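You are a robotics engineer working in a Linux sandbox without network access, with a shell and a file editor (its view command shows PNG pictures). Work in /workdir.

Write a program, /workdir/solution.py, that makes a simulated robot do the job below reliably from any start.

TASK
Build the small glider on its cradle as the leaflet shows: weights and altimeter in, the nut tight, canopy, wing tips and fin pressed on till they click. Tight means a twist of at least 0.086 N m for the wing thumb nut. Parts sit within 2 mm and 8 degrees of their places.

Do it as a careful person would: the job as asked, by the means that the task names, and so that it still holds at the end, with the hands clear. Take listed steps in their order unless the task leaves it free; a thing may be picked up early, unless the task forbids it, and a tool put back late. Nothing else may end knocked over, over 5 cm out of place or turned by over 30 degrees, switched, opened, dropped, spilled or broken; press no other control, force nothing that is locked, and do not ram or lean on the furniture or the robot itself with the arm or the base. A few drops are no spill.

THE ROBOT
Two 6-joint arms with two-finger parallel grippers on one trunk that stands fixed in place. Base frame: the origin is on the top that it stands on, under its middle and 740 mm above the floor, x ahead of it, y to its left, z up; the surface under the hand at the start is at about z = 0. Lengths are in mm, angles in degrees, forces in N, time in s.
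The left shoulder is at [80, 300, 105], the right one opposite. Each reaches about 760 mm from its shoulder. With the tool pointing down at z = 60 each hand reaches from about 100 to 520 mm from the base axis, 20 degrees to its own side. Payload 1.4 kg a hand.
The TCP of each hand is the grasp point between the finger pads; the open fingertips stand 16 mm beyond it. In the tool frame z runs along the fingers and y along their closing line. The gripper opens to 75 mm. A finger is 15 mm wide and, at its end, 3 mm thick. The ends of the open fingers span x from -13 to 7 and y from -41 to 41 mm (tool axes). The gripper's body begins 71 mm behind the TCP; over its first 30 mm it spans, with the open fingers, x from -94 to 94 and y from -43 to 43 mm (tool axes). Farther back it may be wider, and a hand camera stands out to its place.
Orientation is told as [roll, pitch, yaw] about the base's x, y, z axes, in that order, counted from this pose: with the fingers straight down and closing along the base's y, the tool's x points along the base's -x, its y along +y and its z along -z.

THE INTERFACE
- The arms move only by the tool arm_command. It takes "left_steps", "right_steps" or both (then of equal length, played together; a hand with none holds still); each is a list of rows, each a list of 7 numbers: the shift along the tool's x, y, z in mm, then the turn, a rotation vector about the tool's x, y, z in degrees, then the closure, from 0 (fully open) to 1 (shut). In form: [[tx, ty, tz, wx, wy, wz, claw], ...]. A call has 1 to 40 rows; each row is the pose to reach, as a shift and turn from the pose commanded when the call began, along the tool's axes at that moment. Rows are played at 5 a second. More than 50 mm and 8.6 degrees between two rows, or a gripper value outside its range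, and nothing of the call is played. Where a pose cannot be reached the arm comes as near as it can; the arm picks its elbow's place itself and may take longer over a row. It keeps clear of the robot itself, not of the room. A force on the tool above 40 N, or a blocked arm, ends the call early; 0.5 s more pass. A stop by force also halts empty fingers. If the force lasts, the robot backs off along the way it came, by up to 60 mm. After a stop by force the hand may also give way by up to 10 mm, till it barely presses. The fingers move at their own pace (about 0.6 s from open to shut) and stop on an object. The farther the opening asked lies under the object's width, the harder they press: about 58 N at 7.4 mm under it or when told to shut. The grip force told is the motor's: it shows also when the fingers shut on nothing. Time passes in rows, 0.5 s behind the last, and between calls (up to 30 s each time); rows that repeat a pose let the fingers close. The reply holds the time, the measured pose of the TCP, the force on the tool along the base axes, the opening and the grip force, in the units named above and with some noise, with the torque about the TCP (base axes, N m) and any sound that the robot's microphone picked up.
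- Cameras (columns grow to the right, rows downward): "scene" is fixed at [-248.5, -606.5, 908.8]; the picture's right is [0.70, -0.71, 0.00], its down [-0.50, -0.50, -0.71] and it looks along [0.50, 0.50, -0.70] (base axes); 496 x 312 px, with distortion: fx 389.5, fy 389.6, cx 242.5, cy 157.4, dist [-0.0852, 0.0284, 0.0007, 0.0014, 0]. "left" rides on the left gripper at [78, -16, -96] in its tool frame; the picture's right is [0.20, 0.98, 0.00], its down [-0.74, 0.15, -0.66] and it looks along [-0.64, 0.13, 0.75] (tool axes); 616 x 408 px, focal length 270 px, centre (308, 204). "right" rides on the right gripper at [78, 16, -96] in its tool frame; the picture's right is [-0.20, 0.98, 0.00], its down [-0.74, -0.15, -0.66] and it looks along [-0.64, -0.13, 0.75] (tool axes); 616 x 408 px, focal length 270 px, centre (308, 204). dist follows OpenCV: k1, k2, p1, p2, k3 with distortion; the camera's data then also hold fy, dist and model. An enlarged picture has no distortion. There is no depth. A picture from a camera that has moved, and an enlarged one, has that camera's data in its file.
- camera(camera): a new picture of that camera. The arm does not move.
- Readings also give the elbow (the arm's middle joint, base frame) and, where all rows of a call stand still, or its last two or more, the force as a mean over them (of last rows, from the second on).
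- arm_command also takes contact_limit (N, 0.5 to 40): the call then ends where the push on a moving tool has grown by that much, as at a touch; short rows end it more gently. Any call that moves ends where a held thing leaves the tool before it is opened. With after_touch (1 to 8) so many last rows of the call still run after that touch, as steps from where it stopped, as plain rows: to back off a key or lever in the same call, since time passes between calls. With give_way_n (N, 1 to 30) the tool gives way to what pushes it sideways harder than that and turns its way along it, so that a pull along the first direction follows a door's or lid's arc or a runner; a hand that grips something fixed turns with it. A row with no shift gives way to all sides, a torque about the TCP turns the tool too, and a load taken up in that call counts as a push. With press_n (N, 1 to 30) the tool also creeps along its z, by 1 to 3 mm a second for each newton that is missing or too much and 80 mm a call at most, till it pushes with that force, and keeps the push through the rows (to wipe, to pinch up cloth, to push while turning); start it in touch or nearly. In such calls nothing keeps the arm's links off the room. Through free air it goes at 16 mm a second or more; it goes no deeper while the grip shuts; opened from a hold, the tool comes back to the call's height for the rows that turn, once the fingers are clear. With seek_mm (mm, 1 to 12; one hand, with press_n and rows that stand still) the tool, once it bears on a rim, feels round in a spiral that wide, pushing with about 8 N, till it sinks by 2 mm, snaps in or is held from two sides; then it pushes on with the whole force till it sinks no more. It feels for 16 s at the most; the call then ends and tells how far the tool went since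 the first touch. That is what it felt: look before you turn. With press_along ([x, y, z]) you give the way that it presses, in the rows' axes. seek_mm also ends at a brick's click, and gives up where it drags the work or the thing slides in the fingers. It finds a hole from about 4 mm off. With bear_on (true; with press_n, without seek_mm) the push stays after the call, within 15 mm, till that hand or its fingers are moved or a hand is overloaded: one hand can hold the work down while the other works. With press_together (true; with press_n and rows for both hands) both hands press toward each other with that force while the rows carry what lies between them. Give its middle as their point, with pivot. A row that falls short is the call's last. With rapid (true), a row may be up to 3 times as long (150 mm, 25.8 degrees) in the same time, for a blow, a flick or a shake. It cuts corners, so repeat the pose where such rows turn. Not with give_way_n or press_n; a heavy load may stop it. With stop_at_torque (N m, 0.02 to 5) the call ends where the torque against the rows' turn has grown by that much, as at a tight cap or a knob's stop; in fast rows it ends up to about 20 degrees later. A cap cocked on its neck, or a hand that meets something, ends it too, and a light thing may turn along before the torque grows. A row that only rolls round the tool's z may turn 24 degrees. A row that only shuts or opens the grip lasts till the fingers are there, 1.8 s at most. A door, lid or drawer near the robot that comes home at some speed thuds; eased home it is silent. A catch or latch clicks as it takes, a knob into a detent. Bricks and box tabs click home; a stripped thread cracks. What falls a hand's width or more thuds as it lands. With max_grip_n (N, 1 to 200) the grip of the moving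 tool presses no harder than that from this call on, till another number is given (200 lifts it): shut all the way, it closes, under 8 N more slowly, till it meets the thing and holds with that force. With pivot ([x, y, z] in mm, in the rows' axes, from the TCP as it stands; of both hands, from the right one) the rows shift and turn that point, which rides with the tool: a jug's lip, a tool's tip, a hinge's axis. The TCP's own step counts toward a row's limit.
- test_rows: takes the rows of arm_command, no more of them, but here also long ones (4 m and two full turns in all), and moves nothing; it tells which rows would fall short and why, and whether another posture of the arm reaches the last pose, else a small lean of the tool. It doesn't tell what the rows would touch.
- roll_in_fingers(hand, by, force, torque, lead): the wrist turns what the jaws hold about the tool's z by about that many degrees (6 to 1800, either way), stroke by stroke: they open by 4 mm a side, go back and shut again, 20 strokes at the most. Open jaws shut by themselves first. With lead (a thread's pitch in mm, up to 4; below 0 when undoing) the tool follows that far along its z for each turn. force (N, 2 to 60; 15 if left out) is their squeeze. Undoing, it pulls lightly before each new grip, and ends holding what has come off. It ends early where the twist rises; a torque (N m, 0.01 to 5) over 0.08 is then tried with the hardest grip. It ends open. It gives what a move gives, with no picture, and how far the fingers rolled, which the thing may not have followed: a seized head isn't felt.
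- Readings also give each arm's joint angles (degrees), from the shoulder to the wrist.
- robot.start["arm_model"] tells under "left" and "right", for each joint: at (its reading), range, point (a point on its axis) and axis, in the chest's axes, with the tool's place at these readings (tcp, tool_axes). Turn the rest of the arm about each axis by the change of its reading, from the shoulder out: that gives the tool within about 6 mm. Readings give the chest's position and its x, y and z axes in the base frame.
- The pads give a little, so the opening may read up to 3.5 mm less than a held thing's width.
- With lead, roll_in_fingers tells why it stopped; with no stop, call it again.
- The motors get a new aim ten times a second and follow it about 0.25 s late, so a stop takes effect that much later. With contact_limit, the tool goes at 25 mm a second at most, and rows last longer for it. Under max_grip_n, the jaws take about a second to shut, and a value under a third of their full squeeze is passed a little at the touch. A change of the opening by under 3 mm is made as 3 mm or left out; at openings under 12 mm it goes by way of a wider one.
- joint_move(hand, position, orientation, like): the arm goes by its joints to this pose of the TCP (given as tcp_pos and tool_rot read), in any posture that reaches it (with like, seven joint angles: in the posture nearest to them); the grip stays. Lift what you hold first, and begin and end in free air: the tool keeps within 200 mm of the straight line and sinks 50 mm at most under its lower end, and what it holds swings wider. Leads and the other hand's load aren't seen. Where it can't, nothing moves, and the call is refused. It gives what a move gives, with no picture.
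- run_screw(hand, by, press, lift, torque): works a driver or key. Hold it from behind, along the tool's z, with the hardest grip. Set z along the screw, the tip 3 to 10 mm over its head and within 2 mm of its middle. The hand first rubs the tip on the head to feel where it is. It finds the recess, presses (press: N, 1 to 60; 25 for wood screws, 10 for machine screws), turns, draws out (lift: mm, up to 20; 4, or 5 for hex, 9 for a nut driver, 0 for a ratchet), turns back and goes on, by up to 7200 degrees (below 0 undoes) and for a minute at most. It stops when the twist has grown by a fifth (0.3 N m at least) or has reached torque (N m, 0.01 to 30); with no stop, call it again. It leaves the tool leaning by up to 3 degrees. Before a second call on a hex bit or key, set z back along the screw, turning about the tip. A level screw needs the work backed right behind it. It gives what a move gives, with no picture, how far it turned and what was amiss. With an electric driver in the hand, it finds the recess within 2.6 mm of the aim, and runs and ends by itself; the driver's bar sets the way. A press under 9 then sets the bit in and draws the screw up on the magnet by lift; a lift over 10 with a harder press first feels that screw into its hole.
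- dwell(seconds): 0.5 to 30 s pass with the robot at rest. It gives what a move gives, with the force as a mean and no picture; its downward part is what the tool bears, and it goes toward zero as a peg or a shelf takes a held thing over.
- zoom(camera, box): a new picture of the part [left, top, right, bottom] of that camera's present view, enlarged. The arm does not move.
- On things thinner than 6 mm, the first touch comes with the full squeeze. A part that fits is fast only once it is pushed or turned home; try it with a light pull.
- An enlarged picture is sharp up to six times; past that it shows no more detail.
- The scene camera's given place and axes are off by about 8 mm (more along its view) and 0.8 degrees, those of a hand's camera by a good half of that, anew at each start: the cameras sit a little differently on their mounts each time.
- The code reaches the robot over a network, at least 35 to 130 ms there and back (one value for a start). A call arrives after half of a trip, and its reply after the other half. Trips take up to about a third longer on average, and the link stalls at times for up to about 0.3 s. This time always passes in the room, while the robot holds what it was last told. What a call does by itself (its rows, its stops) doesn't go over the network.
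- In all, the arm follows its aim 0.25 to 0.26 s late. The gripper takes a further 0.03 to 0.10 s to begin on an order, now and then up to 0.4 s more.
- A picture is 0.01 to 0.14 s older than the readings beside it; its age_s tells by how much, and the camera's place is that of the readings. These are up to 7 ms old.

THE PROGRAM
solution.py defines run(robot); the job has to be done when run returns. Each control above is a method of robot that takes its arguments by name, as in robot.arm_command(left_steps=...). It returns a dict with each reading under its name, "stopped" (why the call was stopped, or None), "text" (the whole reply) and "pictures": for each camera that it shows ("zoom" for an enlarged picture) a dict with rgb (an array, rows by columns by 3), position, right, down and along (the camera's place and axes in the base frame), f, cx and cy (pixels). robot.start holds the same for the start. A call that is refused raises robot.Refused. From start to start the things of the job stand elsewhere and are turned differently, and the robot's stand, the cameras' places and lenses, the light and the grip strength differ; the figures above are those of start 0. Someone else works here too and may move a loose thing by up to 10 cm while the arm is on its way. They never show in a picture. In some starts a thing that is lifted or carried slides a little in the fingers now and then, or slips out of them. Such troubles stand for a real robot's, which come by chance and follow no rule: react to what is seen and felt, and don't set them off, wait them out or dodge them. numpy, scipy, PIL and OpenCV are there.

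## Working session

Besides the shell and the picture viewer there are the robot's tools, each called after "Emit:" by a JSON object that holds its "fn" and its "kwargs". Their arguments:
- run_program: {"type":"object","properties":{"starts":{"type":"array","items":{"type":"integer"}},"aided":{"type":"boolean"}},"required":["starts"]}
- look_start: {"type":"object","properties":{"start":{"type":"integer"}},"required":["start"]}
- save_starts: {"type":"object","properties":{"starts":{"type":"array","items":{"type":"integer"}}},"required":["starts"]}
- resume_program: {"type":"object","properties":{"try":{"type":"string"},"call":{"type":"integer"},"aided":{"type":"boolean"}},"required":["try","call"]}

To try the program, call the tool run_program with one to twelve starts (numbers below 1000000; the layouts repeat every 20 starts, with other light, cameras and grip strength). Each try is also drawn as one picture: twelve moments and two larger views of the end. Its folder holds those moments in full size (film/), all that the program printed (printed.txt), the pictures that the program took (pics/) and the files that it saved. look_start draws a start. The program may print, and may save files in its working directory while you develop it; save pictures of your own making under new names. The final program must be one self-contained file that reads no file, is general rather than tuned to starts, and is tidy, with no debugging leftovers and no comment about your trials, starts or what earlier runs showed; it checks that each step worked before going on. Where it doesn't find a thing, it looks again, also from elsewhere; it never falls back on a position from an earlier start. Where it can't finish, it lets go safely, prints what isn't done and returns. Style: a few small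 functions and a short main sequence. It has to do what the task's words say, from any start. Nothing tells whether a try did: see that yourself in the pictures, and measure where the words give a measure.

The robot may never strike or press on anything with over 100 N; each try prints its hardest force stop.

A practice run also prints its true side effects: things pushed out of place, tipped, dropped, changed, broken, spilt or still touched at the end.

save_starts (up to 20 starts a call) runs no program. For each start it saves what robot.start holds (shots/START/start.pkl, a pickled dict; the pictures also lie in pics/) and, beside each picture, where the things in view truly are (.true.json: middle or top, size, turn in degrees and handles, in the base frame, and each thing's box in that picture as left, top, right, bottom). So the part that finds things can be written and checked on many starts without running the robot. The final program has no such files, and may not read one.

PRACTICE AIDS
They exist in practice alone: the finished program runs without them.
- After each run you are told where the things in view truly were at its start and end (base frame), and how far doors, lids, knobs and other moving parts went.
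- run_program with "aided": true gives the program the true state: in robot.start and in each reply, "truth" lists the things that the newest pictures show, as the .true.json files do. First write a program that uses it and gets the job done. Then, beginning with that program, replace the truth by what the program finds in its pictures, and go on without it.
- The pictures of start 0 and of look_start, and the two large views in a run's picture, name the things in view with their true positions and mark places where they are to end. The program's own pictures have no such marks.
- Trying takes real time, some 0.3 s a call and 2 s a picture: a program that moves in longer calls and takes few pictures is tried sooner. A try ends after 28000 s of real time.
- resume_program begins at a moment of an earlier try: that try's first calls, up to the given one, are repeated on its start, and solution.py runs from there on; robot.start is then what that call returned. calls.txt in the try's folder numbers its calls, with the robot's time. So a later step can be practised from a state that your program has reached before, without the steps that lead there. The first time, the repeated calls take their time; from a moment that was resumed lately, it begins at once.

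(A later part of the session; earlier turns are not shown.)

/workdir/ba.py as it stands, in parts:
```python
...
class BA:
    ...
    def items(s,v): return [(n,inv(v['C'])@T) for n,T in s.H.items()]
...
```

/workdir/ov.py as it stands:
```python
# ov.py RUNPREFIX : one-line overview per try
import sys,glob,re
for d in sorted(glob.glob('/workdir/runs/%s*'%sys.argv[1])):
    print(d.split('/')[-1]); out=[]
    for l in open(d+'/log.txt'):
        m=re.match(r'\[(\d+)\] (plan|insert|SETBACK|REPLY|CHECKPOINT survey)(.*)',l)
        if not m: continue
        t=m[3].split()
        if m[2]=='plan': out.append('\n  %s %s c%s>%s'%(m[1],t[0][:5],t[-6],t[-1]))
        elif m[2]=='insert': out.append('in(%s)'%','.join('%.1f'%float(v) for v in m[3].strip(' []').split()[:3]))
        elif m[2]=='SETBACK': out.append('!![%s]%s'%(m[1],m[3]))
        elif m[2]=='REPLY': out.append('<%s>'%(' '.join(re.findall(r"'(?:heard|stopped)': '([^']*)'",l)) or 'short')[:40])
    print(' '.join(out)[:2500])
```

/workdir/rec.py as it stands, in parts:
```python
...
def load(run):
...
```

View /workdir/pics/b.png

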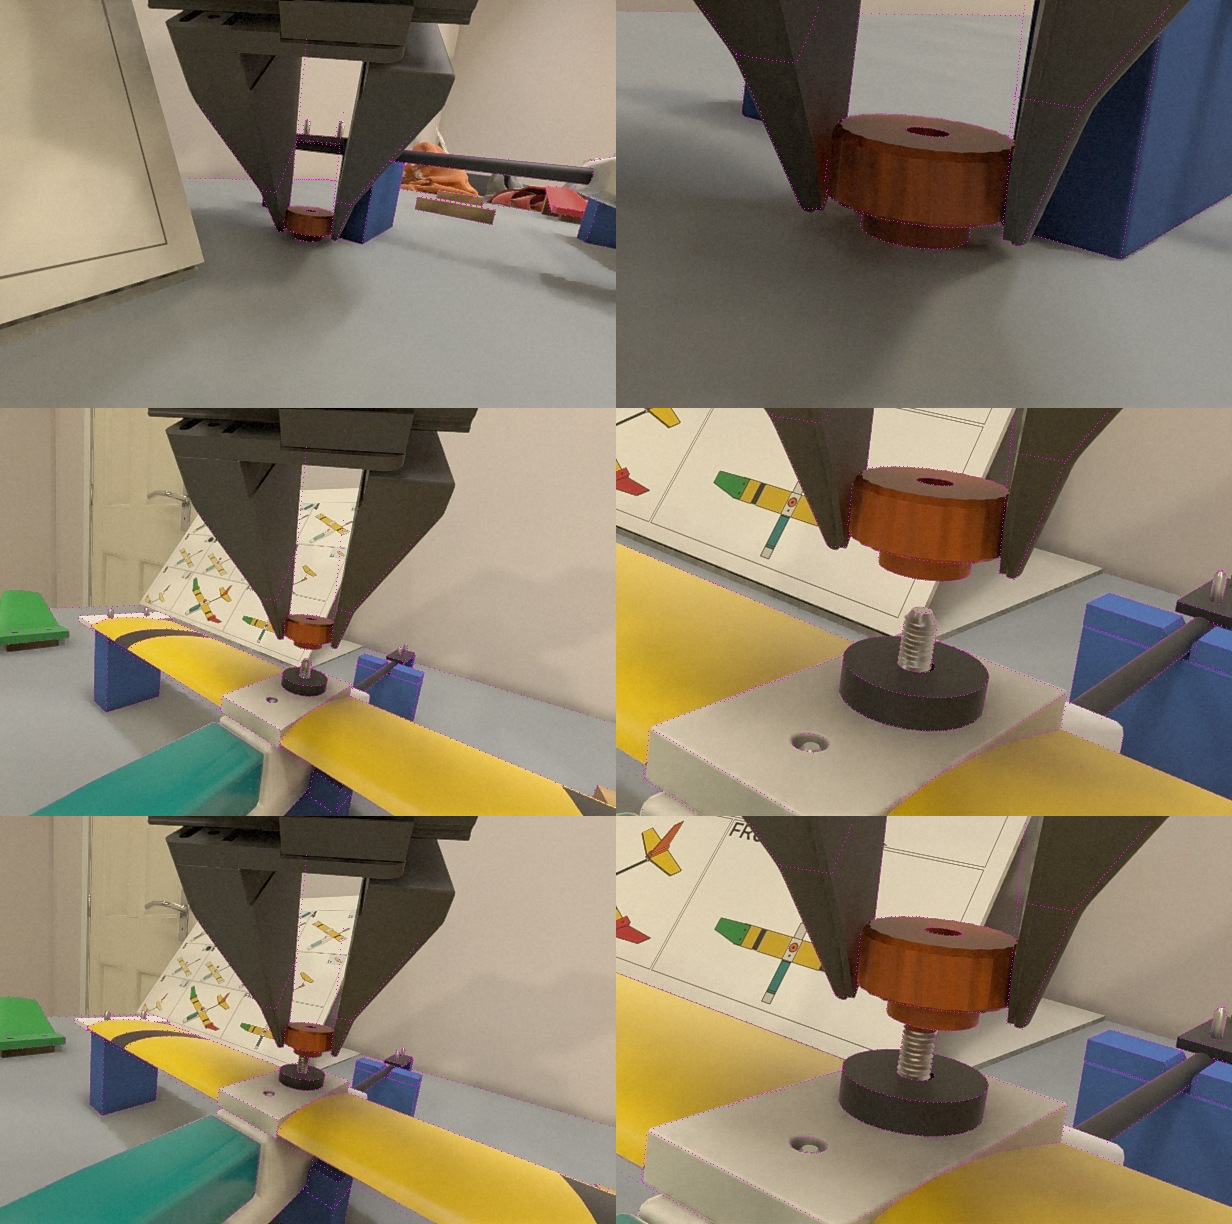

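View /workdir/pics/a.png

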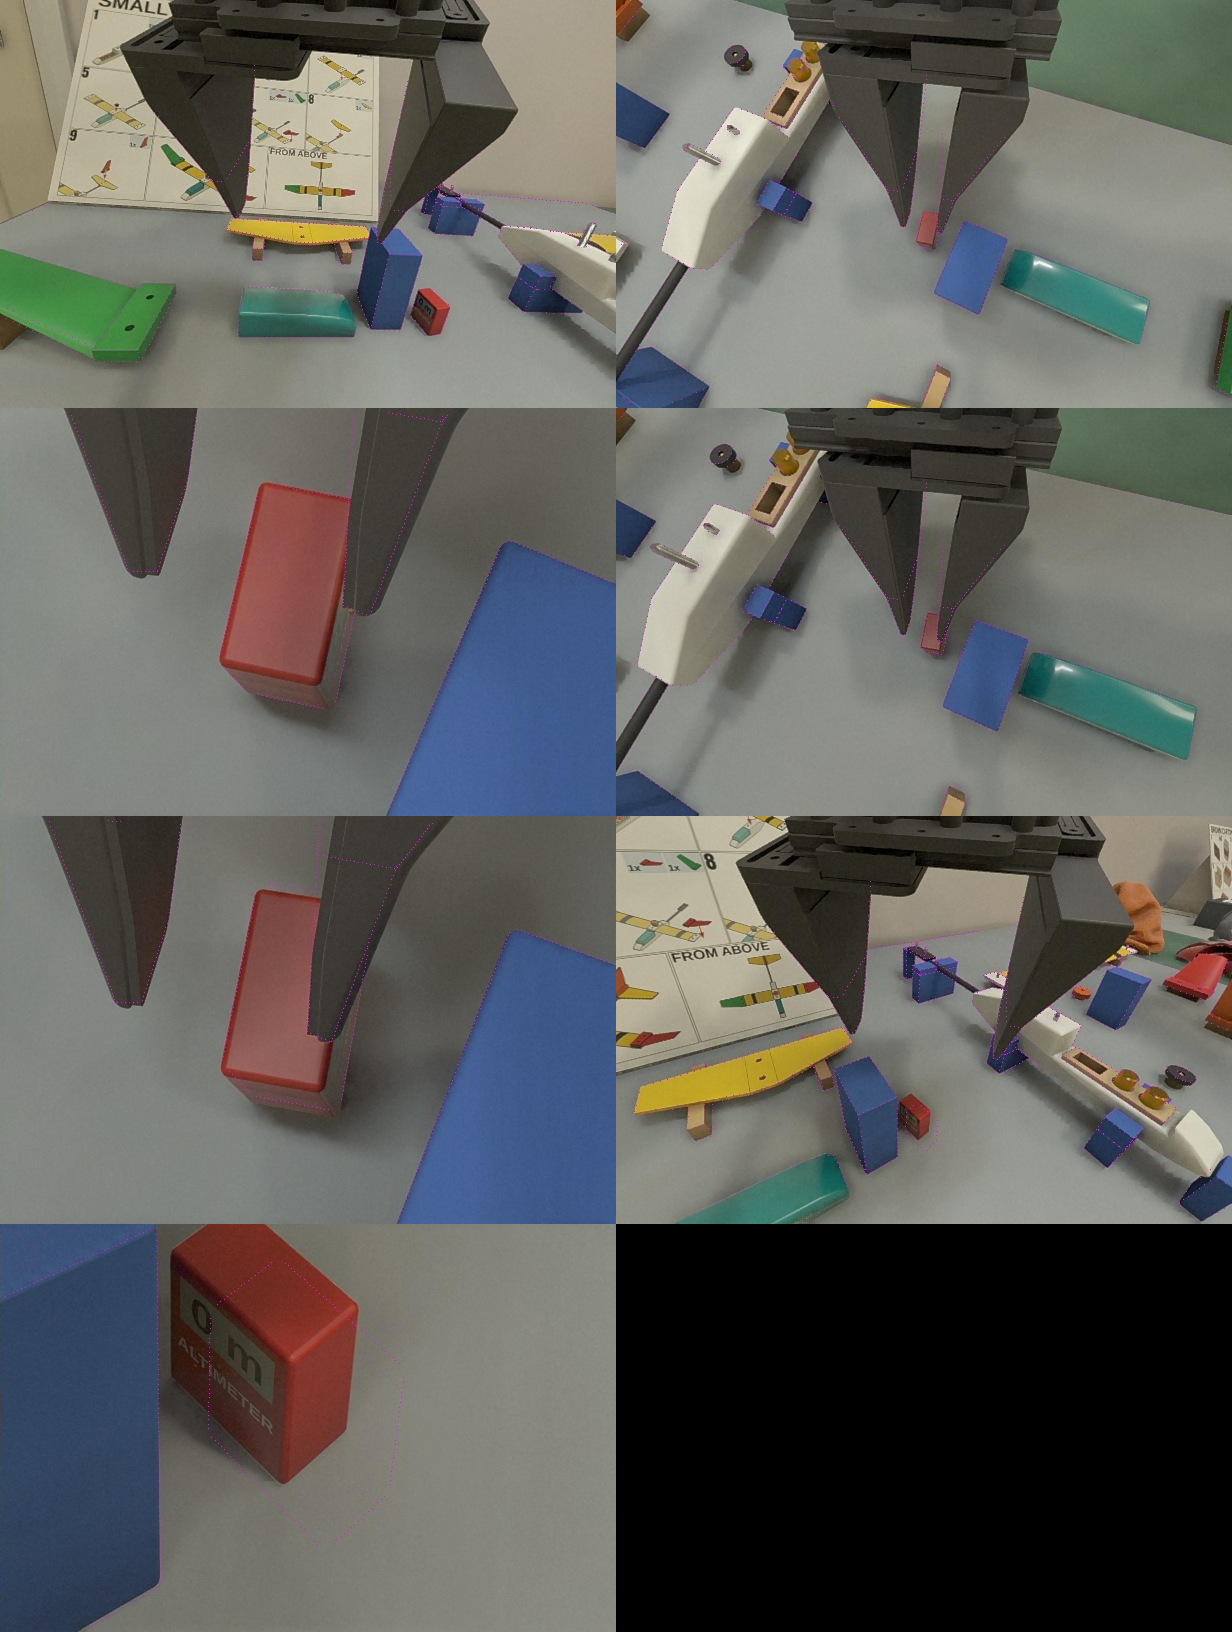

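Emit:
{"fn": "run_program", "kwargs": {"starts": [100,102,103,104,107,108,109,110,111,112,115,116]}}

```text
start 100: the program ran to its end; ended at 1170 s after 774 calls; force stops 0; side effects: none; picture: runs/050_start100/film.png
truly, at the start (base frame, mm): brass nose weight middle [352.0, 239.0, 22.0], turned 31.0 degrees; altimeter middle [297.0, 216.0, 22.0], turned 158.0 degrees; yellow wing middle [443.0, -315.0, 29.0], turned -90.0 degrees; black wing washer middle [228.0, -160.0, 22.0], turned -90.0 degrees; tailplane middle [423.0, 170.0, 25.0], turned -90.0 degrees; teal canopy middle [225.0, 24.0, 20.0], turned 65.0 degrees; wing thumb nut middle [347.0, -355.0, 16.0], turned 64.0 degrees; green wing tip middle [298.0, 322.0, 38.0], turned -90.0 degrees; red wing tip middle [298.0, -437.0, 38.0], turned -90.0 degrees; orange fin middle [231.0, -320.0, 53.0], turned -90.0 degrees; small glider leaflet middle [589.0, 265.0, 142.0], turned -90.0 degrees; white fuselage middle [363.0, -50.0, 65.0], turned -90.0 degrees; glider rigging board middle [423.0, -20.0, 37.0], turned -90.0 degrees; orange t-shirt middle [522.0, -640.0, 35.0], its own corners (two of the hem, then the upper outer ends) [[441.0, -635.0, 2.0], [517.0, -617.0, 1.0], [538.0, -738.0, 1.0], [461.0, -567.0, 3.0]], the middle of its top edge [614.0, -693.0, 2.0], 17% lying open; red terry cloth middle [277.0, -647.0, 20.0], its own corners [[267.0, -621.0, 3.0], [381.0, -622.0, 3.0], [390.0, -650.0, 3.0], [195.0, -580.0, 3.0]], 26% lying open
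truly, at the end (base frame, mm): yellow wing middle [324.0, -50.0, 80.0], turned -90.0 degrees; black wing washer middle [330.0, -50.0, 84.0], turned 120.0 degrees; tailplane middle [519.0, -50.0, 63.0], turned -90.0 degrees; teal canopy middle [250.0, -50.0, 63.0], turned -90.0 degrees; wing thumb nut middle [329.0, -50.0, 93.0], turned -151.0 degrees; green wing tip middle [323.0, 159.0, 97.0], turned -90.0 degrees; red wing tip middle [325.0, -260.0, 97.0], turned -89.0 degrees; orange fin middle [521.0, -50.0, 98.0], turned -90.0 degrees; white fuselage middle [363.0, -50.0, 65.0], turned -90.0 degrees; red terry cloth middle [277.0, -647.0, 20.0], its own corners [[267.0, -621.0, 3.0], [381.0, -622.0, 3.0], [390.0, -650.0, 3.0], [195.0, -580.0, 3.0]], 26% lying open; small glider leaflet middle [589.0, 265.0, 142.0], turned -90.0 degrees; glider rigging board middle [423.0, -20.0, 37.0], turned -90.0 degrees; orange t-shirt middle [522.0, -640.0, 35.0], its own corners (two of the hem, then the upper outer ends) [[441.0, -635.0, 2.0], [517.0, -617.0, 1.0], [538.0, -738.0, 1.0], [461.0, -567.0, 3.0]], the middle of its top edge [614.0, -693.0, 2.0], 17% lying open
The glider is built.
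real 1733 s, cpu 60 s

start 102: the program ran to its end; ended at 1286 s after 827 calls; force stops 0; side effects: none; picture: runs/050_start102/film.png
truly, at the start (base frame, mm): brass nose weight middle [189.0, 35.0, 6.0], turned 90.0 degrees; altimeter middle [412.0, 45.0, 22.0], turned 135.0 degrees; yellow wing middle [493.0, -365.0, 29.0], turned -90.0 degrees; black wing washer middle [278.0, -210.0, 22.0], turned -90.0 degrees; tailplane middle [473.0, 120.0, 25.0], turned -90.0 degrees; teal canopy middle [379.0, 121.0, 20.0], turned -50.0 degrees; wing thumb nut middle [561.0, -372.0, 16.0], turned -152.0 degrees; green wing tip middle [348.0, 272.0, 38.0], turned -90.0 degrees; red wing tip middle [348.0, -487.0, 38.0], turned -90.0 degrees; orange fin middle [281.0, -370.0, 53.0], turned -90.0 degrees; white fuselage middle [413.0, -100.0, 65.0], turned -90.0 degrees; small glider leaflet middle [639.0, 215.0, 142.0], turned -90.0 degrees; glider rigging board middle [473.0, -70.0, 37.0], turned -90.0 degrees; red terry cloth middle [327.0, -697.0, 20.0], its own corners [[317.0, -671.0, 3.0], [431.0, -672.0, 3.0], [440.0, -700.0, 3.0], [245.0, -630.0, 3.0]], 26% lying open; orange t-shirt middle [572.0, -690.0, 35.0], its own corners (two of the hem, then the upper outer ends) [[491.0, -685.0, 2.0], [567.0, -667.0, 1.0], [588.0, -788.0, 1.0], [511.0, -617.0, 3.0]], the middle of its top edge [664.0, -743.0, 2.0], 17% lying open
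truly, at the end (base frame, mm): yellow wing middle [373.0, -101.0, 80.0], turned -90.0 degrees; black wing washer middle [380.0, -100.0, 84.0], turned -75.0 degrees; tailplane middle [569.0, -101.0, 63.0], turned -90.0 degrees; teal canopy middle [301.0, -100.0, 63.0], turned -90.0 degrees; wing thumb nut middle [380.0, -100.0, 93.0], turned 98.0 degrees; green wing tip middle [373.0, 109.0, 97.0], turned -90.0 degrees; red wing tip middle [373.0, -310.0, 97.0], turned -90.0 degrees; orange fin middle [571.0, -100.0, 98.0], turned -90.0 degrees; white fuselage middle [414.0, -100.0, 65.0], turned -90.0 degrees; red terry cloth middle [327.0, -697.0, 20.0], its own corners [[317.0, -671.0, 3.0], [431.0, -672.0, 3.0], [440.0, -700.0, 3.0], [245.0, -630.0, 3.0]], 26% lying open; glider rigging board middle [473.0, -70.0, 37.0], turned -90.0 degrees; small glider leaflet middle [639.0, 215.0, 142.0], turned -90.0 degrees
The glider is built.
real 1933 s, cpu 63 s

start 103: the program ran to its end; ended at 1847 s after 1196 calls; force stops 0; side effects: none; picture: runs/050_start103/film.png
truly, at the start (base frame, mm): altimeter middle [284.0, 134.0, 22.0], turned -151.0 degrees; yellow wing middle [493.0, -365.0, 29.0], turned -90.0 degrees; black wing washer middle [278.0, -210.0, 22.0], turned -90.0 degrees; tailplane middle [473.0, 120.0, 25.0], turned -90.0 degrees; teal canopy middle [372.0, 123.0, 20.0], turned -166.0 degrees; wing thumb nut middle [424.0, -64.0, 16.0], turned -101.0 degrees; green wing tip middle [348.0, 272.0, 38.0], turned -90.0 degrees; red wing tip middle [348.0, -487.0, 38.0], turned -90.0 degrees; orange fin middle [281.0, -370.0, 53.0], turned -90.0 degrees; white fuselage middle [413.0, -100.0, 65.0], turned -90.0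 degrees; small glider leaflet middle [639.0, 215.0, 142.0], turned -90.0 degrees; glider rigging board middle [473.0, -70.0, 37.0], turned -90.0 degrees; red terry cloth middle [327.0, -697.0, 20.0], its own corners [[317.0, -671.0, 3.0], [431.0, -672.0, 3.0], [440.0, -700.0, 3.0], [245.0, -630.0, 3.0]], 26% lying open; orange t-shirt middle [572.0, -690.0, 35.0], its own corners (two of the hem, then the upper outer ends) [[491.0, -685.0, 2.0], [567.0, -667.0, 1.0], [588.0, -788.0, 1.0], [511.0, -617.0, 3.0]], the middle of its top edge [664.0, -743.0, 2.0], 17% lying open
truly, at the end (base frame, mm): yellow wing middle [373.0, -101.0, 80.0], turned -90.0 degrees; black wing washer middle [379.0, -101.0, 84.0], turned -90.0 degrees; tailplane middle [569.0, -100.0, 63.0], turned -90.0 degrees; teal canopy middle [301.0, -100.0, 63.0], turned -90.0 degrees; wing thumb nut middle [380.0, -100.0, 93.0], turned -81.0 degrees; green wing tip middle [373.0, 109.0, 97.0], turned -90.0 degrees; red wing tip middle [373.0, -310.0, 97.0], turned -90.0 degrees; orange fin middle [571.0, -100.0, 98.0], turned -90.0 degrees; white fuselage middle [414.0, -100.0, 65.0], turned -90.0 degrees; red terry cloth middle [327.0, -697.0, 20.0], its own corners [[317.0, -671.0, 3.0], [431.0, -672.0, 3.0], [440.0, -700.0, 3.0], [245.0, -630.0, 3.0]], 26% lying open; glider rigging board middle [473.0, -70.0, 37.0], turned -90.0 degrees; small glider leaflet middle [639.0, 215.0, 142.0], turned -90.0 degrees
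canopy: it does not go in
The glider is built.
real 2698 s, cpu 83 s

start 104: the program ran to its end; ended at 1138 s after 807 calls; force stops 0; side effects: none; picture: runs/050_start104/film.png
truly, at the start (base frame, mm): altimeter middle [418.0, 124.0, 22.0], turned 101.0 degrees; yellow wing middle [493.0, -365.0, 29.0], turned -90.0 degrees; black wing washer middle [278.0, -210.0, 22.0], turned -90.0 degrees; tailplane middle [473.0, 120.0, 25.0], turned -90.0 degrees; teal canopy middle [327.0, 138.0, 20.0], turned -12.0 degrees; wing thumb nut middle [581.0, -235.0, 16.0], turned -4.0 degrees; green wing tip middle [348.0, 272.0, 38.0], turned -90.0 degrees; red wing tip middle [348.0, -487.0, 38.0], turned -90.0 degrees; orange fin middle [281.0, -370.0, 53.0], turned -90.0 degrees; white fuselage middle [413.0, -100.0, 65.0], turned -90.0 degrees; small glider leaflet middle [639.0, 215.0, 142.0], turned -90.0 degrees; glider rigging board middle [473.0, -70.0, 37.0], turned -90.0 degrees; red terry cloth middle [327.0, -697.0, 20.0], its own corners [[317.0, -671.0, 3.0], [431.0, -672.0, 3.0], [440.0, -700.0, 3.0], [245.0, -630.0, 3.0]], 26% lying open; orange t-shirt middle [572.0, -690.0, 35.0], its own corners (two of the hem, then the upper outer ends) [[491.0, -685.0, 2.0], [567.0, -667.0, 1.0], [588.0, -788.0, 1.0], [511.0, -617.0, 3.0]], the middle of its top edge [664.0, -743.0, 2.0], 17% lying open
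truly, at the end (base frame, mm): yellow wing middle [373.0, -101.0, 80.0], turned -90.0 degrees; black wing washer middle [379.0, -101.0, 84.0], turned -30.0 degrees; tailplane middle [569.0, -100.0, 63.0], turned -90.0 degrees; teal canopy middle [301.0, -100.0, 63.0], turned -90.0 degrees; wing thumb nut middle [380.0, -100.0, 93.0], turned 0.0 degrees; green wing tip middle [373.0, 109.0, 97.0], turned -90.0 degrees; red wing tip middle [374.0, -310.0, 97.0], turned -90.0 degrees; orange fin middle [571.0, -100.0, 98.0], turned -90.0 degrees; white fuselage middle [414.0, -100.0, 65.0], turned -90.0 degrees; red terry cloth middle [327.0, -697.0, 20.0], its own corners [[317.0, -671.0, 3.0], [431.0, -672.0, 3.0], [440.0, -700.0, 3.0], [245.0, -630.0, 3.0]], 26% lying open; glider rigging board middle [473.0, -70.0, 37.0], turned -90.0 degrees; small glider leaflet middle [639.0, 215.0, 142.0], turned -90.0 degrees
The glider is built.
real 1671 s, cpu 53 s

start 107: the program ran to its end; ended at 1367 s after 911 calls; force stops 0; side effects: none; picture: runs/050_start107/film.png
truly, at the start (base frame, mm): altimeter middle [322.0, 161.0, 22.0], turned -23.0 degrees; yellow wing middle [443.0, -315.0, 29.0], turned -90.0 degrees; black wing washer middle [228.0, -160.0, 22.0], turned -90.0 degrees; tailplane middle [423.0, 170.0, 25.0], turned -90.0 degrees; teal canopy middle [270.0, 161.0, 20.0], turned 159.0 degrees; wing thumb nut middle [172.0, -90.0, 16.0], turned -125.0 degrees; green wing tip middle [298.0, 322.0, 38.0], turned -90.0 degrees; red wing tip middle [298.0, -437.0, 38.0], turned -90.0 degrees; orange fin middle [231.0, -320.0, 53.0], turned -90.0 degrees; small glider leaflet middle [589.0, 265.0, 142.0], turned -90.0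 degrees; white fuselage middle [363.0, -50.0, 65.0], turned -90.0 degrees; glider rigging board middle [423.0, -20.0, 37.0], turned -90.0 degrees; orange t-shirt middle [522.0, -640.0, 35.0], its own corners (two of the hem, then the upper outer ends) [[441.0, -635.0, 2.0], [517.0, -617.0, 1.0], [538.0, -738.0, 1.0], [461.0, -567.0, 3.0]], the middle of its top edge [614.0, -693.0, 2.0], 17% lying open; red terry cloth middle [277.0, -647.0, 20.0], its own corners [[267.0, -621.0, 3.0], [381.0, -622.0, 3.0], [390.0, -650.0, 3.0], [195.0, -580.0, 3.0]], 26% lying open
truly, at the end (base frame, mm): yellow wing middle [323.0, -50.0, 80.0], turned -90.0 degrees; black wing washer middle [329.0, -50.0, 84.0], turned -30.0 degrees; tailplane middle [519.0, -50.0, 63.0], turned -90.0 degrees; teal canopy middle [251.0, -50.0, 63.0], turned -90.0 degrees; wing thumb nut middle [330.0, -50.0, 93.0], turned 5.0 degrees; green wing tip middle [325.0, 159.0, 97.0], turned -90.0 degrees; red wing tip middle [322.0, -260.0, 97.0], turned -90.0 degrees; orange fin middle [521.0, -50.0, 98.0], turned -90.0 degrees; white fuselage middle [364.0, -50.0, 65.0], turned -90.0 degrees; small glider leaflet middle [589.0, 265.0, 142.0], turned -90.0 degrees; red terry cloth middle [277.0, -647.0, 20.0], its own corners [[267.0, -621.0, 3.0], [381.0, -622.0, 3.0], [390.0, -650.0, 3.0], [195.0, -580.0, 3.0]], 26% lying open; glider rigging board middle [423.0, -20.0, 37.0], turned -90.0 degrees; orange t-shirt middle [522.0, -640.0, 35.0], its own corners (two of the hem, then the upper outer ends) [[441.0, -635.0, 2.0], [517.0, -617.0, 1.0], [538.0, -738.0, 1.0], [461.0, -567.0, 3.0]], the middle of its top edge [614.0, -693.0, 2.0], 17% lying open
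The glider is built.
real 1991 s, cpu 71 s

start 108: the program ran to its end; ended at 1417 s after 956 calls; force stops 0; side effects: none; picture: runs/050_start108/film.png
truly, at the start (base frame, mm): altimeter middle [385.0, 96.0, 22.0], turned 96.0 degrees; yellow wing middle [493.0, -265.0, 29.0], turned -90.0 degrees; black wing washer middle [278.0, -110.0, 22.0], turned -90.0 degrees; tailplane middle [473.0, 220.0, 25.0], turned -90.0 degrees; teal canopy middle [333.0, 218.0, 20.0], turned 175.0 degrees; wing thumb nut middle [407.0, -153.0, 16.0], turned -60.0 degrees; green wing tip middle [348.0, 372.0, 38.0], turned -90.0 degrees; red wing tip middle [348.0, -387.0, 38.0], turned -90.0 degrees; orange fin middle [281.0, -270.0, 53.0], turned -90.0 degrees; small glider leaflet middle [639.0, 315.0, 142.0], turned -90.0 degrees; glider rigging board middle [473.0, 30.0, 37.0], turned -90.0 degrees; white fuselage middle [413.0, 0.0, 65.0], turned -90.0 degrees; red terry cloth middle [327.0, -597.0, 20.0], its own corners [[317.0, -571.0, 3.0], [431.0, -572.0, 3.0], [440.0, -600.0, 3.0], [245.0, -530.0, 3.0]], 26% lying open; orange t-shirt middle [572.0, -590.0, 35.0], its own corners (two of the hem, then the upper outer ends) [[491.0, -585.0, 2.0], [567.0, -567.0, 1.0], [588.0, -688.0, 1.0], [511.0, -517.0, 3.0]], the middle of its top edge [664.0, -643.0, 2.0], 17% lying open
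truly, at the end (base frame, mm): yellow wing middle [374.0, -1.0, 80.0], turned -90.0 degrees; black wing washer middle [379.0, -1.0, 84.0], turned -30.0 degrees; tailplane middle [569.0, -1.0, 63.0], turned -90.0 degrees; teal canopy middle [301.0, 0.0, 63.0], turned -90.0 degrees; wing thumb nut middle [380.0, 0.0, 93.0], turned 55.0 degrees; green wing tip middle [375.0, 209.0, 97.0], turned -91.0 degrees; red wing tip middle [372.0, -210.0, 97.0], turned -90.0 degrees; orange fin middle [571.0, 0.0, 98.0], turned -90.0 degrees; red terry cloth middle [327.0, -597.0, 20.0], its own corners [[317.0, -571.0, 3.0], [431.0, -572.0, 3.0], [440.0, -600.0, 3.0], [245.0, -530.0, 3.0]], 26% lying open; small glider leaflet middle [639.0, 315.0, 142.0], turned -90.0 degrees; white fuselage middle [414.0, 0.0, 65.0], turned -90.0 degrees; orange t-shirt middle [572.0, -590.0, 35.0], its own corners (two of the hem, then the upper outer ends) [[491.0, -585.0, 2.0], [567.0, -567.0, 1.0], [588.0, -688.0, 1.0], [511.0, -517.0, 3.0]], the middle of its top edge [664.0, -643.0, 2.0], 17% lying open; glider rigging board middle [473.0, 30.0, 37.0], turned -90.0 degrees; grey sock middle [261.0, -770.0, 29.0], its own corners (two of the hem, then the upper outer ends) [[235.0, -806.0, 5.0], [290.0, -754.0, 9.0], [248.0, -735.0, 10.0], [293.0, -729.0, 10.0]], the middle of its top edge [259.0, -809.0, 35.0], 21% lying open
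nut: stopped in row 20 (right hand): the held thing left the tool; the commanded pose is now the measured one
red wing tip: stopped in row 8 (right hand): the held thing left the tool; the commanded pose is now the measured one
fin: stopped in row 4 (right hand): the arm was blocked; the commanded pose is now the measured one
The glider is built.
real 1962 s, cpu 77 s

start 109: the program ran to its end; ended at 1215 s after 830 calls; force stops 0; side effects: none; picture: runs/050_start109/film.png
truly, at the start (base frame, mm): altimeter middle [378.0, -48.0, 22.0], turned -110.0 degrees; yellow wing middle [493.0, -365.0, 29.0], turned -90.0 degrees; black wing washer middle [278.0, -210.0, 22.0], turned -90.0 degrees; tailplane middle [473.0, 120.0, 25.0], turned -90.0 degrees; teal canopy middle [315.0, 60.0, 20.0], turned 135.0 degrees; wing thumb nut middle [432.0, -184.0, 16.0], turned 93.0 degrees; green wing tip middle [348.0, 272.0, 38.0], turned -90.0 degrees; red wing tip middle [348.0, -487.0, 38.0], turned -90.0 degrees; orange fin middle [281.0, -370.0, 53.0], turned -90.0 degrees; white fuselage middle [413.0, -100.0, 65.0], turned -90.0 degrees; small glider leaflet middle [639.0, 215.0, 142.0], turned -90.0 degrees; glider rigging board middle [473.0, -70.0, 37.0], turned -90.0 degrees; red terry cloth middle [327.0, -697.0, 20.0], its own corners [[317.0, -671.0, 3.0], [431.0, -672.0, 3.0], [440.0, -700.0, 3.0], [245.0, -630.0, 3.0]], 26% lying open; orange t-shirt middle [572.0, -690.0, 35.0], its own corners (two of the hem, then the upper outer ends) [[491.0, -685.0, 2.0], [567.0, -667.0, 1.0], [588.0, -788.0, 1.0], [511.0, -617.0, 3.0]], the middle of its top edge [664.0, -743.0, 2.0], 17% lying open
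truly, at the end (base frame, mm): yellow wing middle [373.0, -101.0, 80.0], turned -90.0 degrees; black wing washer middle [380.0, -100.0, 84.0], turned -15.0 degrees; tailplane middle [569.0, -100.0, 63.0], turned -90.0 degrees; teal canopy middle [301.0, -100.0, 63.0], turned -90.0 degrees; wing thumb nut middle [380.0, -100.0, 93.0], turned 67.0 degrees; green wing tip middle [373.0, 109.0, 97.0], turned -90.0 degrees; red wing tip middle [373.0, -310.0, 97.0], turned -90.0 degrees; orange fin middle [571.0, -100.0, 98.0], turned -90.0 degrees; white fuselage middle [414.0, -100.0, 65.0], turned -90.0 degrees; red terry cloth middle [327.0, -697.0, 20.0], its own corners [[317.0, -671.0, 3.0], [431.0, -672.0, 3.0], [440.0, -700.0, 3.0], [245.0, -630.0, 3.0]], 26% lying open; glider rigging board middle [473.0, -70.0, 37.0], turned -90.0 degrees; small glider leaflet middle [639.0, 215.0, 142.0], turned -90.0 degrees
The glider is built.
real 1869 s, cpu 62 s

start 110: the program ran to its end; ended at 1131 s after 717 calls; force stops 0; side effects: none; picture: runs/050_start110/film.png
truly, at the start (base frame, mm): brass nose weight middle [150.0, -105.0, 13.0], turned -72.0 degrees; brass nose weight middle [213.0, -53.0, 22.0], turned -14.0 degrees; altimeter middle [410.0, 77.0, 22.0], turned -55.0 degrees; yellow wing middle [493.0, -415.0, 29.0], turned -90.0 degrees; tailplane middle [473.0, 70.0, 25.0], turned -90.0 degrees; teal canopy middle [280.0, 64.0, 20.0], turned 165.0 degrees; green wing tip middle [348.0, 222.0, 38.0], turned -90.0 degrees; red wing tip middle [348.0, -537.0, 38.0], turned -90.0 degrees; orange fin middle [281.0, -420.0, 53.0], turned -90.0 degrees; small glider leaflet middle [639.0, 165.0, 142.0], turned -90.0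 degrees; red terry cloth middle [327.0, -747.0, 20.0], its own corners [[317.0, -721.0, 3.0], [431.0, -722.0, 3.0], [440.0, -750.0, 3.0], [245.0, -680.0, 3.0]], 26% lying open; white fuselage middle [413.0, -150.0, 65.0], turned -90.0 degrees; yellow polishing cloth middle [83.0, -899.0, 24.0], its own corners [[163.0, -875.0, 3.0], [142.0, -949.0, 10.0], [102.0, -955.0, 1.0], [57.0, -816.0, 2.0]], 22% lying open; glider rigging board middle [473.0, -120.0, 37.0], turned -90.0 degrees; orange t-shirt middle [572.0, -740.0, 35.0], its own corners (two of the hem, then the upper outer ends) [[491.0, -735.0, 2.0], [567.0, -717.0, 1.0], [588.0, -838.0, 1.0], [511.0, -667.0, 3.0]], the middle of its top edge [664.0, -793.0, 2.0], 17% lying open
truly, at the end (base frame, mm): yellow wing middle [373.0, -151.0, 80.0], turned -90.0 degrees; black wing washer middle [379.0, -151.0, 84.0], turned 105.0 degrees; tailplane middle [569.0, -150.0, 63.0], turned -90.0 degrees; teal canopy middle [301.0, -150.0, 63.0], turned -90.0 degrees; wing thumb nut middle [380.0, -150.0, 93.0], turned -18.0 degrees; green wing tip middle [372.0, 59.0, 97.0], turned -90.0 degrees; red wing tip middle [374.0, -360.0, 97.0], turned -90.0 degrees; orange fin middle [571.0, -150.0, 98.0], turned -90.0 degrees; white fuselage middle [414.0, -150.0, 65.0], turned -90.0 degrees; glider rigging board middle [473.0, -120.0, 37.0], turned -90.0 degrees; small glider leaflet middle [639.0, 165.0, 142.0], turned -90.0 degrees; red terry cloth middle [327.0, -747.0, 20.0], its own corners [[317.0, -721.0, 3.0], [431.0, -722.0, 3.0], [440.0, -750.0, 3.0], [245.0, -680.0, 3.0]], 26% lying open
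The glider is built.
real 1588 s, cpu 49 s

start 111: the program ran to its end; ended at 1171 s after 738 calls; force stops 0; side effects: none; picture: runs/050_start111/film.png
truly, at the start (base frame, mm): brass nose weight middle [155.0, 34.0, 13.0], turned 162.0 degrees; brass nose weight middle [229.0, 188.0, 22.0], turned -31.0 degrees; altimeter middle [327.0, 41.0, 22.0], turned 85.0 degrees; yellow wing middle [493.0, -365.0, 29.0], turned -90.0 degrees; tailplane middle [473.0, 120.0, 25.0], turned -90.0 degrees; teal canopy middle [297.0, 172.0, 20.0], turned 74.0 degrees; wing thumb nut middle [225.0, -209.0, 16.0], turned 132.0 degrees; green wing tip middle [348.0, 272.0, 38.0], turned -90.0 degrees; red wing tip middle [348.0, -487.0, 38.0], turned -90.0 degrees; orange fin middle [281.0, -370.0, 53.0], turned -90.0 degrees; white fuselage middle [413.0, -100.0, 65.0], turned -90.0 degrees; small glider leaflet middle [639.0, 215.0, 142.0], turned -90.0 degrees; glider rigging board middle [473.0, -70.0, 37.0], turned -90.0 degrees; red terry cloth middle [327.0, -697.0, 20.0], its own corners [[317.0, -671.0, 3.0], [431.0, -672.0, 3.0], [440.0, -700.0, 3.0], [245.0, -630.0, 3.0]], 26% lying open; orange t-shirt middle [572.0, -690.0, 35.0], its own corners (two of the hem, then the upper outer ends) [[491.0, -685.0, 2.0], [567.0, -667.0, 1.0], [588.0, -788.0, 1.0], [511.0, -617.0, 3.0]], the middle of its top edge [664.0, -743.0, 2.0], 17% lying open
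truly, at the end (base frame, mm): yellow wing middle [373.0, -101.0, 80.0], turned -90.0 degrees; black wing washer middle [379.0, -101.0, 84.0], turned 105.0 degrees; tailplane middle [569.0, -101.0, 63.0], turned -90.0 degrees; teal canopy middle [301.0, -100.0, 63.0], turned -90.0 degrees; wing thumb nut middle [380.0, -100.0, 93.0], turned 108.0 degrees; green wing tip middle [374.0, 109.0, 97.0], turned -90.0 degrees; red wing tip middle [372.0, -310.0, 97.0], turned -90.0 degrees; orange fin middle [571.0, -100.0, 98.0], turned -90.0 degrees; white fuselage middle [414.0, -100.0, 65.0], turned -90.0 degrees; red terry cloth middle [327.0, -697.0, 20.0], its own corners [[317.0, -671.0, 3.0], [431.0, -672.0, 3.0], [440.0, -700.0, 3.0], [245.0, -630.0, 3.0]], 26% lying open; glider rigging board middle [473.0, -70.0, 37.0], turned -90.0 degrees; small glider leaflet middle [639.0, 215.0, 142.0], turned -90.0 degrees
The glider is built.
real 1686 s, cpu 53 s

start 112: the program ran to its end; ended at 1286 s after 848 calls; force stops 0; side effects: none; picture: runs/050_start112/film.png
truly, at the start (base frame, mm): altimeter middle [416.0, 175.0, 22.0], turned -109.0 degrees; yellow wing middle [493.0, -365.0, 29.0], turned -90.0 degrees; black wing washer middle [278.0, -210.0, 22.0], turned -90.0 degrees; tailplane middle [473.0, 120.0, 25.0], turned -90.0 degrees; teal canopy middle [344.0, 146.0, 20.0], turned -41.0 degrees; wing thumb nut middle [428.0, -289.0, 16.0], turned -161.0 degrees; green wing tip middle [348.0, 272.0, 38.0], turned -90.0 degrees; red wing tip middle [348.0, -487.0, 38.0], turned -90.0 degrees; orange fin middle [281.0, -370.0, 53.0], turned -90.0 degrees; white fuselage middle [413.0, -100.0, 65.0], turned -90.0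 degrees; small glider leaflet middle [639.0, 215.0, 142.0], turned -90.0 degrees; glider rigging board middle [473.0, -70.0, 37.0], turned -90.0 degrees; red terry cloth middle [327.0, -697.0, 20.0], its own corners [[317.0, -671.0, 3.0], [431.0, -672.0, 3.0], [440.0, -700.0, 3.0], [245.0, -630.0, 3.0]], 26% lying open; orange t-shirt middle [572.0, -690.0, 35.0], its own corners (two of the hem, then the upper outer ends) [[491.0, -685.0, 2.0], [567.0, -667.0, 1.0], [588.0, -788.0, 1.0], [511.0, -617.0, 3.0]], the middle of its top edge [664.0, -743.0, 2.0], 17% lying open
truly, at the end (base frame, mm): yellow wing middle [373.0, -101.0, 80.0], turned -90.0 degrees; black wing washer middle [380.0, -100.0, 84.0], turned -75.0 degrees; tailplane middle [569.0, -100.0, 63.0], turned -90.0 degrees; teal canopy middle [301.0, -100.0, 63.0], turned -90.0 degrees; wing thumb nut middle [380.0, -100.0, 93.0], turned 18.0 degrees; green wing tip middle [373.0, 109.0, 97.0], turned -90.0 degrees; red wing tip middle [373.0, -310.0, 97.0], turned -90.0 degrees; orange fin middle [571.0, -100.0, 98.0], turned -90.0 degrees; white fuselage middle [414.0, -100.0, 65.0], turned -90.0 degrees; red terry cloth middle [327.0, -697.0, 20.0], its own corners [[317.0, -671.0, 3.0], [431.0, -672.0, 3.0], [440.0, -700.0, 3.0], [245.0, -630.0, 3.0]], 26% lying open; glider rigging board middle [473.0, -70.0, 37.0], turned -90.0 degrees; small glider leaflet middle [639.0, 215.0, 142.0], turned -90.0 degrees
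The glider is built.
real 1801 s, cpu 63 s

start 115: the program ran to its end; ended at 1204 s after 821 calls; force stops 0; side effects: none; picture: runs/050_start115/film.png
truly, at the start (base frame, mm): brass nose weight middle [221.0, 73.0, 22.0], turned -49.0 degrees; brass nose weight middle [232.0, -84.0, 22.0], turned -54.0 degrees; altimeter middle [384.0, 100.0, 22.0], turned -34.0 degrees; yellow wing middle [493.0, -415.0, 29.0], turned -90.0 degrees; black wing washer middle [278.0, -260.0, 22.0], turned -90.0 degrees; tailplane middle [473.0, 70.0, 25.0], turned -90.0 degrees; teal canopy middle [436.0, -65.0, 20.0], turned -54.0 degrees; green wing tip middle [348.0, 222.0, 38.0], turned -90.0 degrees; red wing tip middle [348.0, -537.0, 38.0], turned -90.0 degrees; orange fin middle [281.0, -420.0, 53.0], turned -90.0 degrees; red terry cloth middle [327.0, -747.0, 20.0], its own corners [[317.0, -721.0, 3.0], [431.0, -722.0, 3.0], [440.0, -750.0, 3.0], [245.0, -680.0, 3.0]], 26% lying open; small glider leaflet middle [639.0, 165.0, 142.0], turned -90.0 degrees; white fuselage middle [413.0, -150.0, 65.0], turned -90.0 degrees; grey sock middle [261.0, -920.0, 29.0], its own corners (two of the hem, then the upper outer ends) [[235.0, -956.0, 5.0], [290.0, -904.0, 9.0], [248.0, -885.0, 10.0], [293.0, -879.0, 10.0]], the middle of its top edge [259.0, -959.0, 35.0], 21% lying open; yellow polishing cloth middle [83.0, -899.0, 24.0], its own corners [[163.0, -875.0, 3.0], [142.0, -949.0, 10.0], [102.0, -955.0, 1.0], [57.0, -816.0, 2.0]], 22% lying open; orange t-shirt middle [572.0, -740.0, 35.0], its own corners (two of the hem, then the upper outer ends) [[491.0, -735.0, 2.0], [567.0, -717.0, 1.0], [588.0, -838.0, 1.0], [511.0, -667.0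, 3.0]], the middle of its top edge [664.0, -793.0, 2.0], 17% lying open
truly, at the end (base frame, mm): yellow wing middle [374.0, -150.0, 80.0], turned -90.0 degrees; black wing washer middle [380.0, -150.0, 84.0], turned -89.0 degrees; tailplane middle [569.0, -150.0, 63.0], turned -90.0 degrees; teal canopy middle [301.0, -150.0, 63.0], turned -90.0 degrees; wing thumb nut middle [379.0, -150.0, 93.0], turned -40.0 degrees; green wing tip middle [373.0, 59.0, 97.0], turned -90.0 degrees; red wing tip middle [375.0, -360.0, 97.0], turned -90.0 degrees; orange fin middle [571.0, -150.0, 98.0], turned -90.0 degrees; white fuselage middle [414.0, -150.0, 65.0], turned -90.0 degrees; glider rigging board middle [473.0, -120.0, 37.0], turned -90.0 degrees; small glider leaflet middle [639.0, 165.0, 142.0], turned -90.0 degrees; red terry cloth middle [327.0, -747.0, 20.0], its own corners [[317.0, -721.0, 3.0], [431.0, -722.0, 3.0], [440.0, -750.0, 3.0], [245.0, -680.0, 3.0]], 26% lying open
The glider is built.
real 1751 s, cpu 63 s

start 116: the program ran to its end; ended at 1147 s after 718 calls; force stops 0; side effects: none; picture: runs/050_start116/film.png
truly, at the start (base frame, mm): altimeter middle [316.0, 123.0, 22.0], turned -106.0 degrees; yellow wing middle [443.0, -365.0, 29.0], turned -90.0 degrees; black wing washer middle [228.0, -210.0, 22.0], turned -90.0 degrees; tailplane middle [423.0, 120.0, 25.0], turned -90.0 degrees; teal canopy middle [258.0, -5.0, 20.0], turned 47.0 degrees; wing thumb nut middle [520.0, -166.0, 16.0], turned -49.0 degrees; green wing tip middle [298.0, 272.0, 38.0], turned -90.0 degrees; red wing tip middle [298.0, -487.0, 38.0], turned -90.0 degrees; orange fin middle [231.0, -370.0, 53.0], turned -90.0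 degrees; small glider leaflet middle [589.0, 215.0, 142.0], turned -90.0 degrees; white fuselage middle [363.0, -100.0, 65.0], turned -90.0 degrees; glider rigging board middle [423.0, -70.0, 37.0], turned -90.0 degrees; orange t-shirt middle [522.0, -690.0, 35.0], its own corners (two of the hem, then the upper outer ends) [[441.0, -685.0, 2.0], [517.0, -667.0, 1.0], [538.0, -788.0, 1.0], [461.0, -617.0, 3.0]], the middle of its top edge [614.0, -743.0, 2.0], 17% lying open; red terry cloth middle [277.0, -697.0, 20.0], its own corners [[267.0, -671.0, 3.0], [381.0, -672.0, 3.0], [390.0, -700.0, 3.0], [195.0, -630.0, 3.0]], 26% lying open
truly, at the end (base frame, mm): yellow wing middle [323.0, -101.0, 80.0], turned -90.0 degrees; black wing washer middle [329.0, -101.0, 84.0], turned 150.0 degrees; tailplane middle [519.0, -101.0, 63.0], turned -90.0 degrees; teal canopy middle [251.0, -100.0, 63.0], turned -90.0 degrees; wing thumb nut middle [330.0, -100.0, 93.0], turned 172.0 degrees; green wing tip middle [324.0, 109.0, 97.0], turned -90.0 degrees; red wing tip middle [322.0, -310.0, 97.0], turned -90.0 degrees; orange fin middle [521.0, -100.0, 98.0], turned -90.0 degrees; white fuselage middle [364.0, -100.0, 65.0], turned -90.0 degrees; small glider leaflet middle [589.0, 215.0, 142.0], turned -90.0 degrees; glider rigging board middle [423.0, -70.0, 37.0], turned -90.0 degrees; red terry cloth middle [277.0, -697.0, 20.0], its own corners [[267.0, -671.0, 3.0], [381.0, -672.0, 3.0], [390.0, -700.0, 3.0], [195.0, -630.0, 3.0]], 26% lying open
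The glider is built.
real 1578 s, cpu 56 s
```

```bash
cd /workdir; ls pics | head -50; python ov.py 050 | grep -E "^050|!!|in\(.*in\(|<[^s]" | cut -c1-330
```

```text
a.png
all_scene.png
b.png
c.png
rp
050_start100
  172 canop c0.0>0 in(-3.5,-0.5,6.2) in(0.0,-1.3,1.5) <snap> 
050_start102
050_start103
  177 canop c2.0>0 in(-0.3,-1.0,6.8) in(-1.9,-0.9,6.7) in(-0.6,-0.3,6.0) in(-0.8,-2.3,6.3) in(0.1,-0.2,5.8) in(-1.7,0.6,5.3) !![411] canopy it does not go in 
  432 canop c2.0>0 in(-1.6,-1.1,7.5) in(-0.4,-0.2,1.6) <snap> 
  832 green c1.4>0 in(1.1,0.6,6.7) in(-0.8,0.3,6.6) in(0.2,0.6,6.5) in(-0.2,-1.4,1.7) <snap> 
050_start104
  183 canop c0.5>0 in(-1.7,1.8,6.8) in(-0.5,0.0,2.3) <snap> 
  536 green c1.0>0 in(-0.2,1.0,7.1) in(-0.0,-0.5,1.5) <snap> 
050_start107
  197 canop c0.1>0 in(-2.1,-1.4,6.0) in(-2.4,-0.8,5.9) in(-1.8,-1.0,7.5) in(-2.2,-2.3,6.3) in(0.8,0.1,1.2) <snap> 
050_start108
  194 canop c1.1>0 in(-1.6,-2.4,6.9) in(-0.3,0.2,1.5) <snap> 
  285 nut c7.7>1 <stopped in row 20 (right hand): the held> !![305] nut stopped in row 20 (right hand): the held thing left the tool; the commanded pose is now the measured one 
  712 red c0.6>0 <stopped in row 8 (right hand): the held > !![732] red wing tip stopped in row 8 (right hand): the held thing left the tool; the commanded pose is now the measured one 
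  887 fin c4.6>0 in(-0.2,-0.4,2.1) <stopped in row 4 (right hand): the arm w> !![942] fin stopped in row 4 (right hand): the arm was blocked; the commanded pose is now the measured one
050_start109
050_start110
050_start111
050_start112
  218 canop c0.9>0 in(-2.3,1.2,5.3) in(0.7,-0.6,1.9) <snap> 
050_start115
  177 canop c0.2>0 in(-1.3,1.8,4.5) in(0.2,0.3,2.1) <snap> 
050_start116
```

```bash
cd /workdir; ls runs | head -12; ls runs/001*/pics | head -30; python - <<'EOF'
import json
for t in json.load(open('shots/0/pics/000_scene.true.json'))['things']:
    if 'altim' in t['name'] or 'weight' in t['name'] or 'canopy' in t['name']: print(t)
d=json.load(open('shots/0/pics/000_scene.true.json')); print({k:v for k,v in d.items() if k!='things'})
EOF
```

```text
002_start1
003_start17
004_start17
005_start5
006_start6
007_start13
007_start4
008_start6
009_start6
010_start6
012_start0
013_start0
{'name': 'brass nose weight', 'centre': [149.0, -9.0, 13.0], 'size': [12.0, 12.0, 26.0], 'yaw': 120.0, 'tilt': 0, 'foot_top_z': [0.0, 26.0], 'box': [184, 203, 189, 211]}
{'name': 'brass nose weight', 'centre': [352.0, 239.0, 22.0], 'size': [12.0, 12.0, 26.0], 'yaw': 31.0, 'tilt': 0, 'foot_top_z': [9.0, 35.0], 'box': [184, 128, 187, 136]}
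{'name': 'altimeter', 'centre': [297.0, 216.0, 22.0], 'size': [12.0, 22.0, 26.0], 'yaw': 158.0, 'tilt': 0, 'foot_top_z': [9.0, 35.0], 'box': [174, 138, 180, 148]}
{'name': 'teal canopy', 'centre': [225.0, 24.0, 20.0], 'size': [28.0, 81.0, 22.0], 'yaw': 65.0, 'tilt': 0, 'foot_top_z': [9.0, 31.0], 'box': [185, 178, 213, 194]}
{'time_s': 0.0}ls: cannot access 'runs/001*/pics': No such file or directory
```

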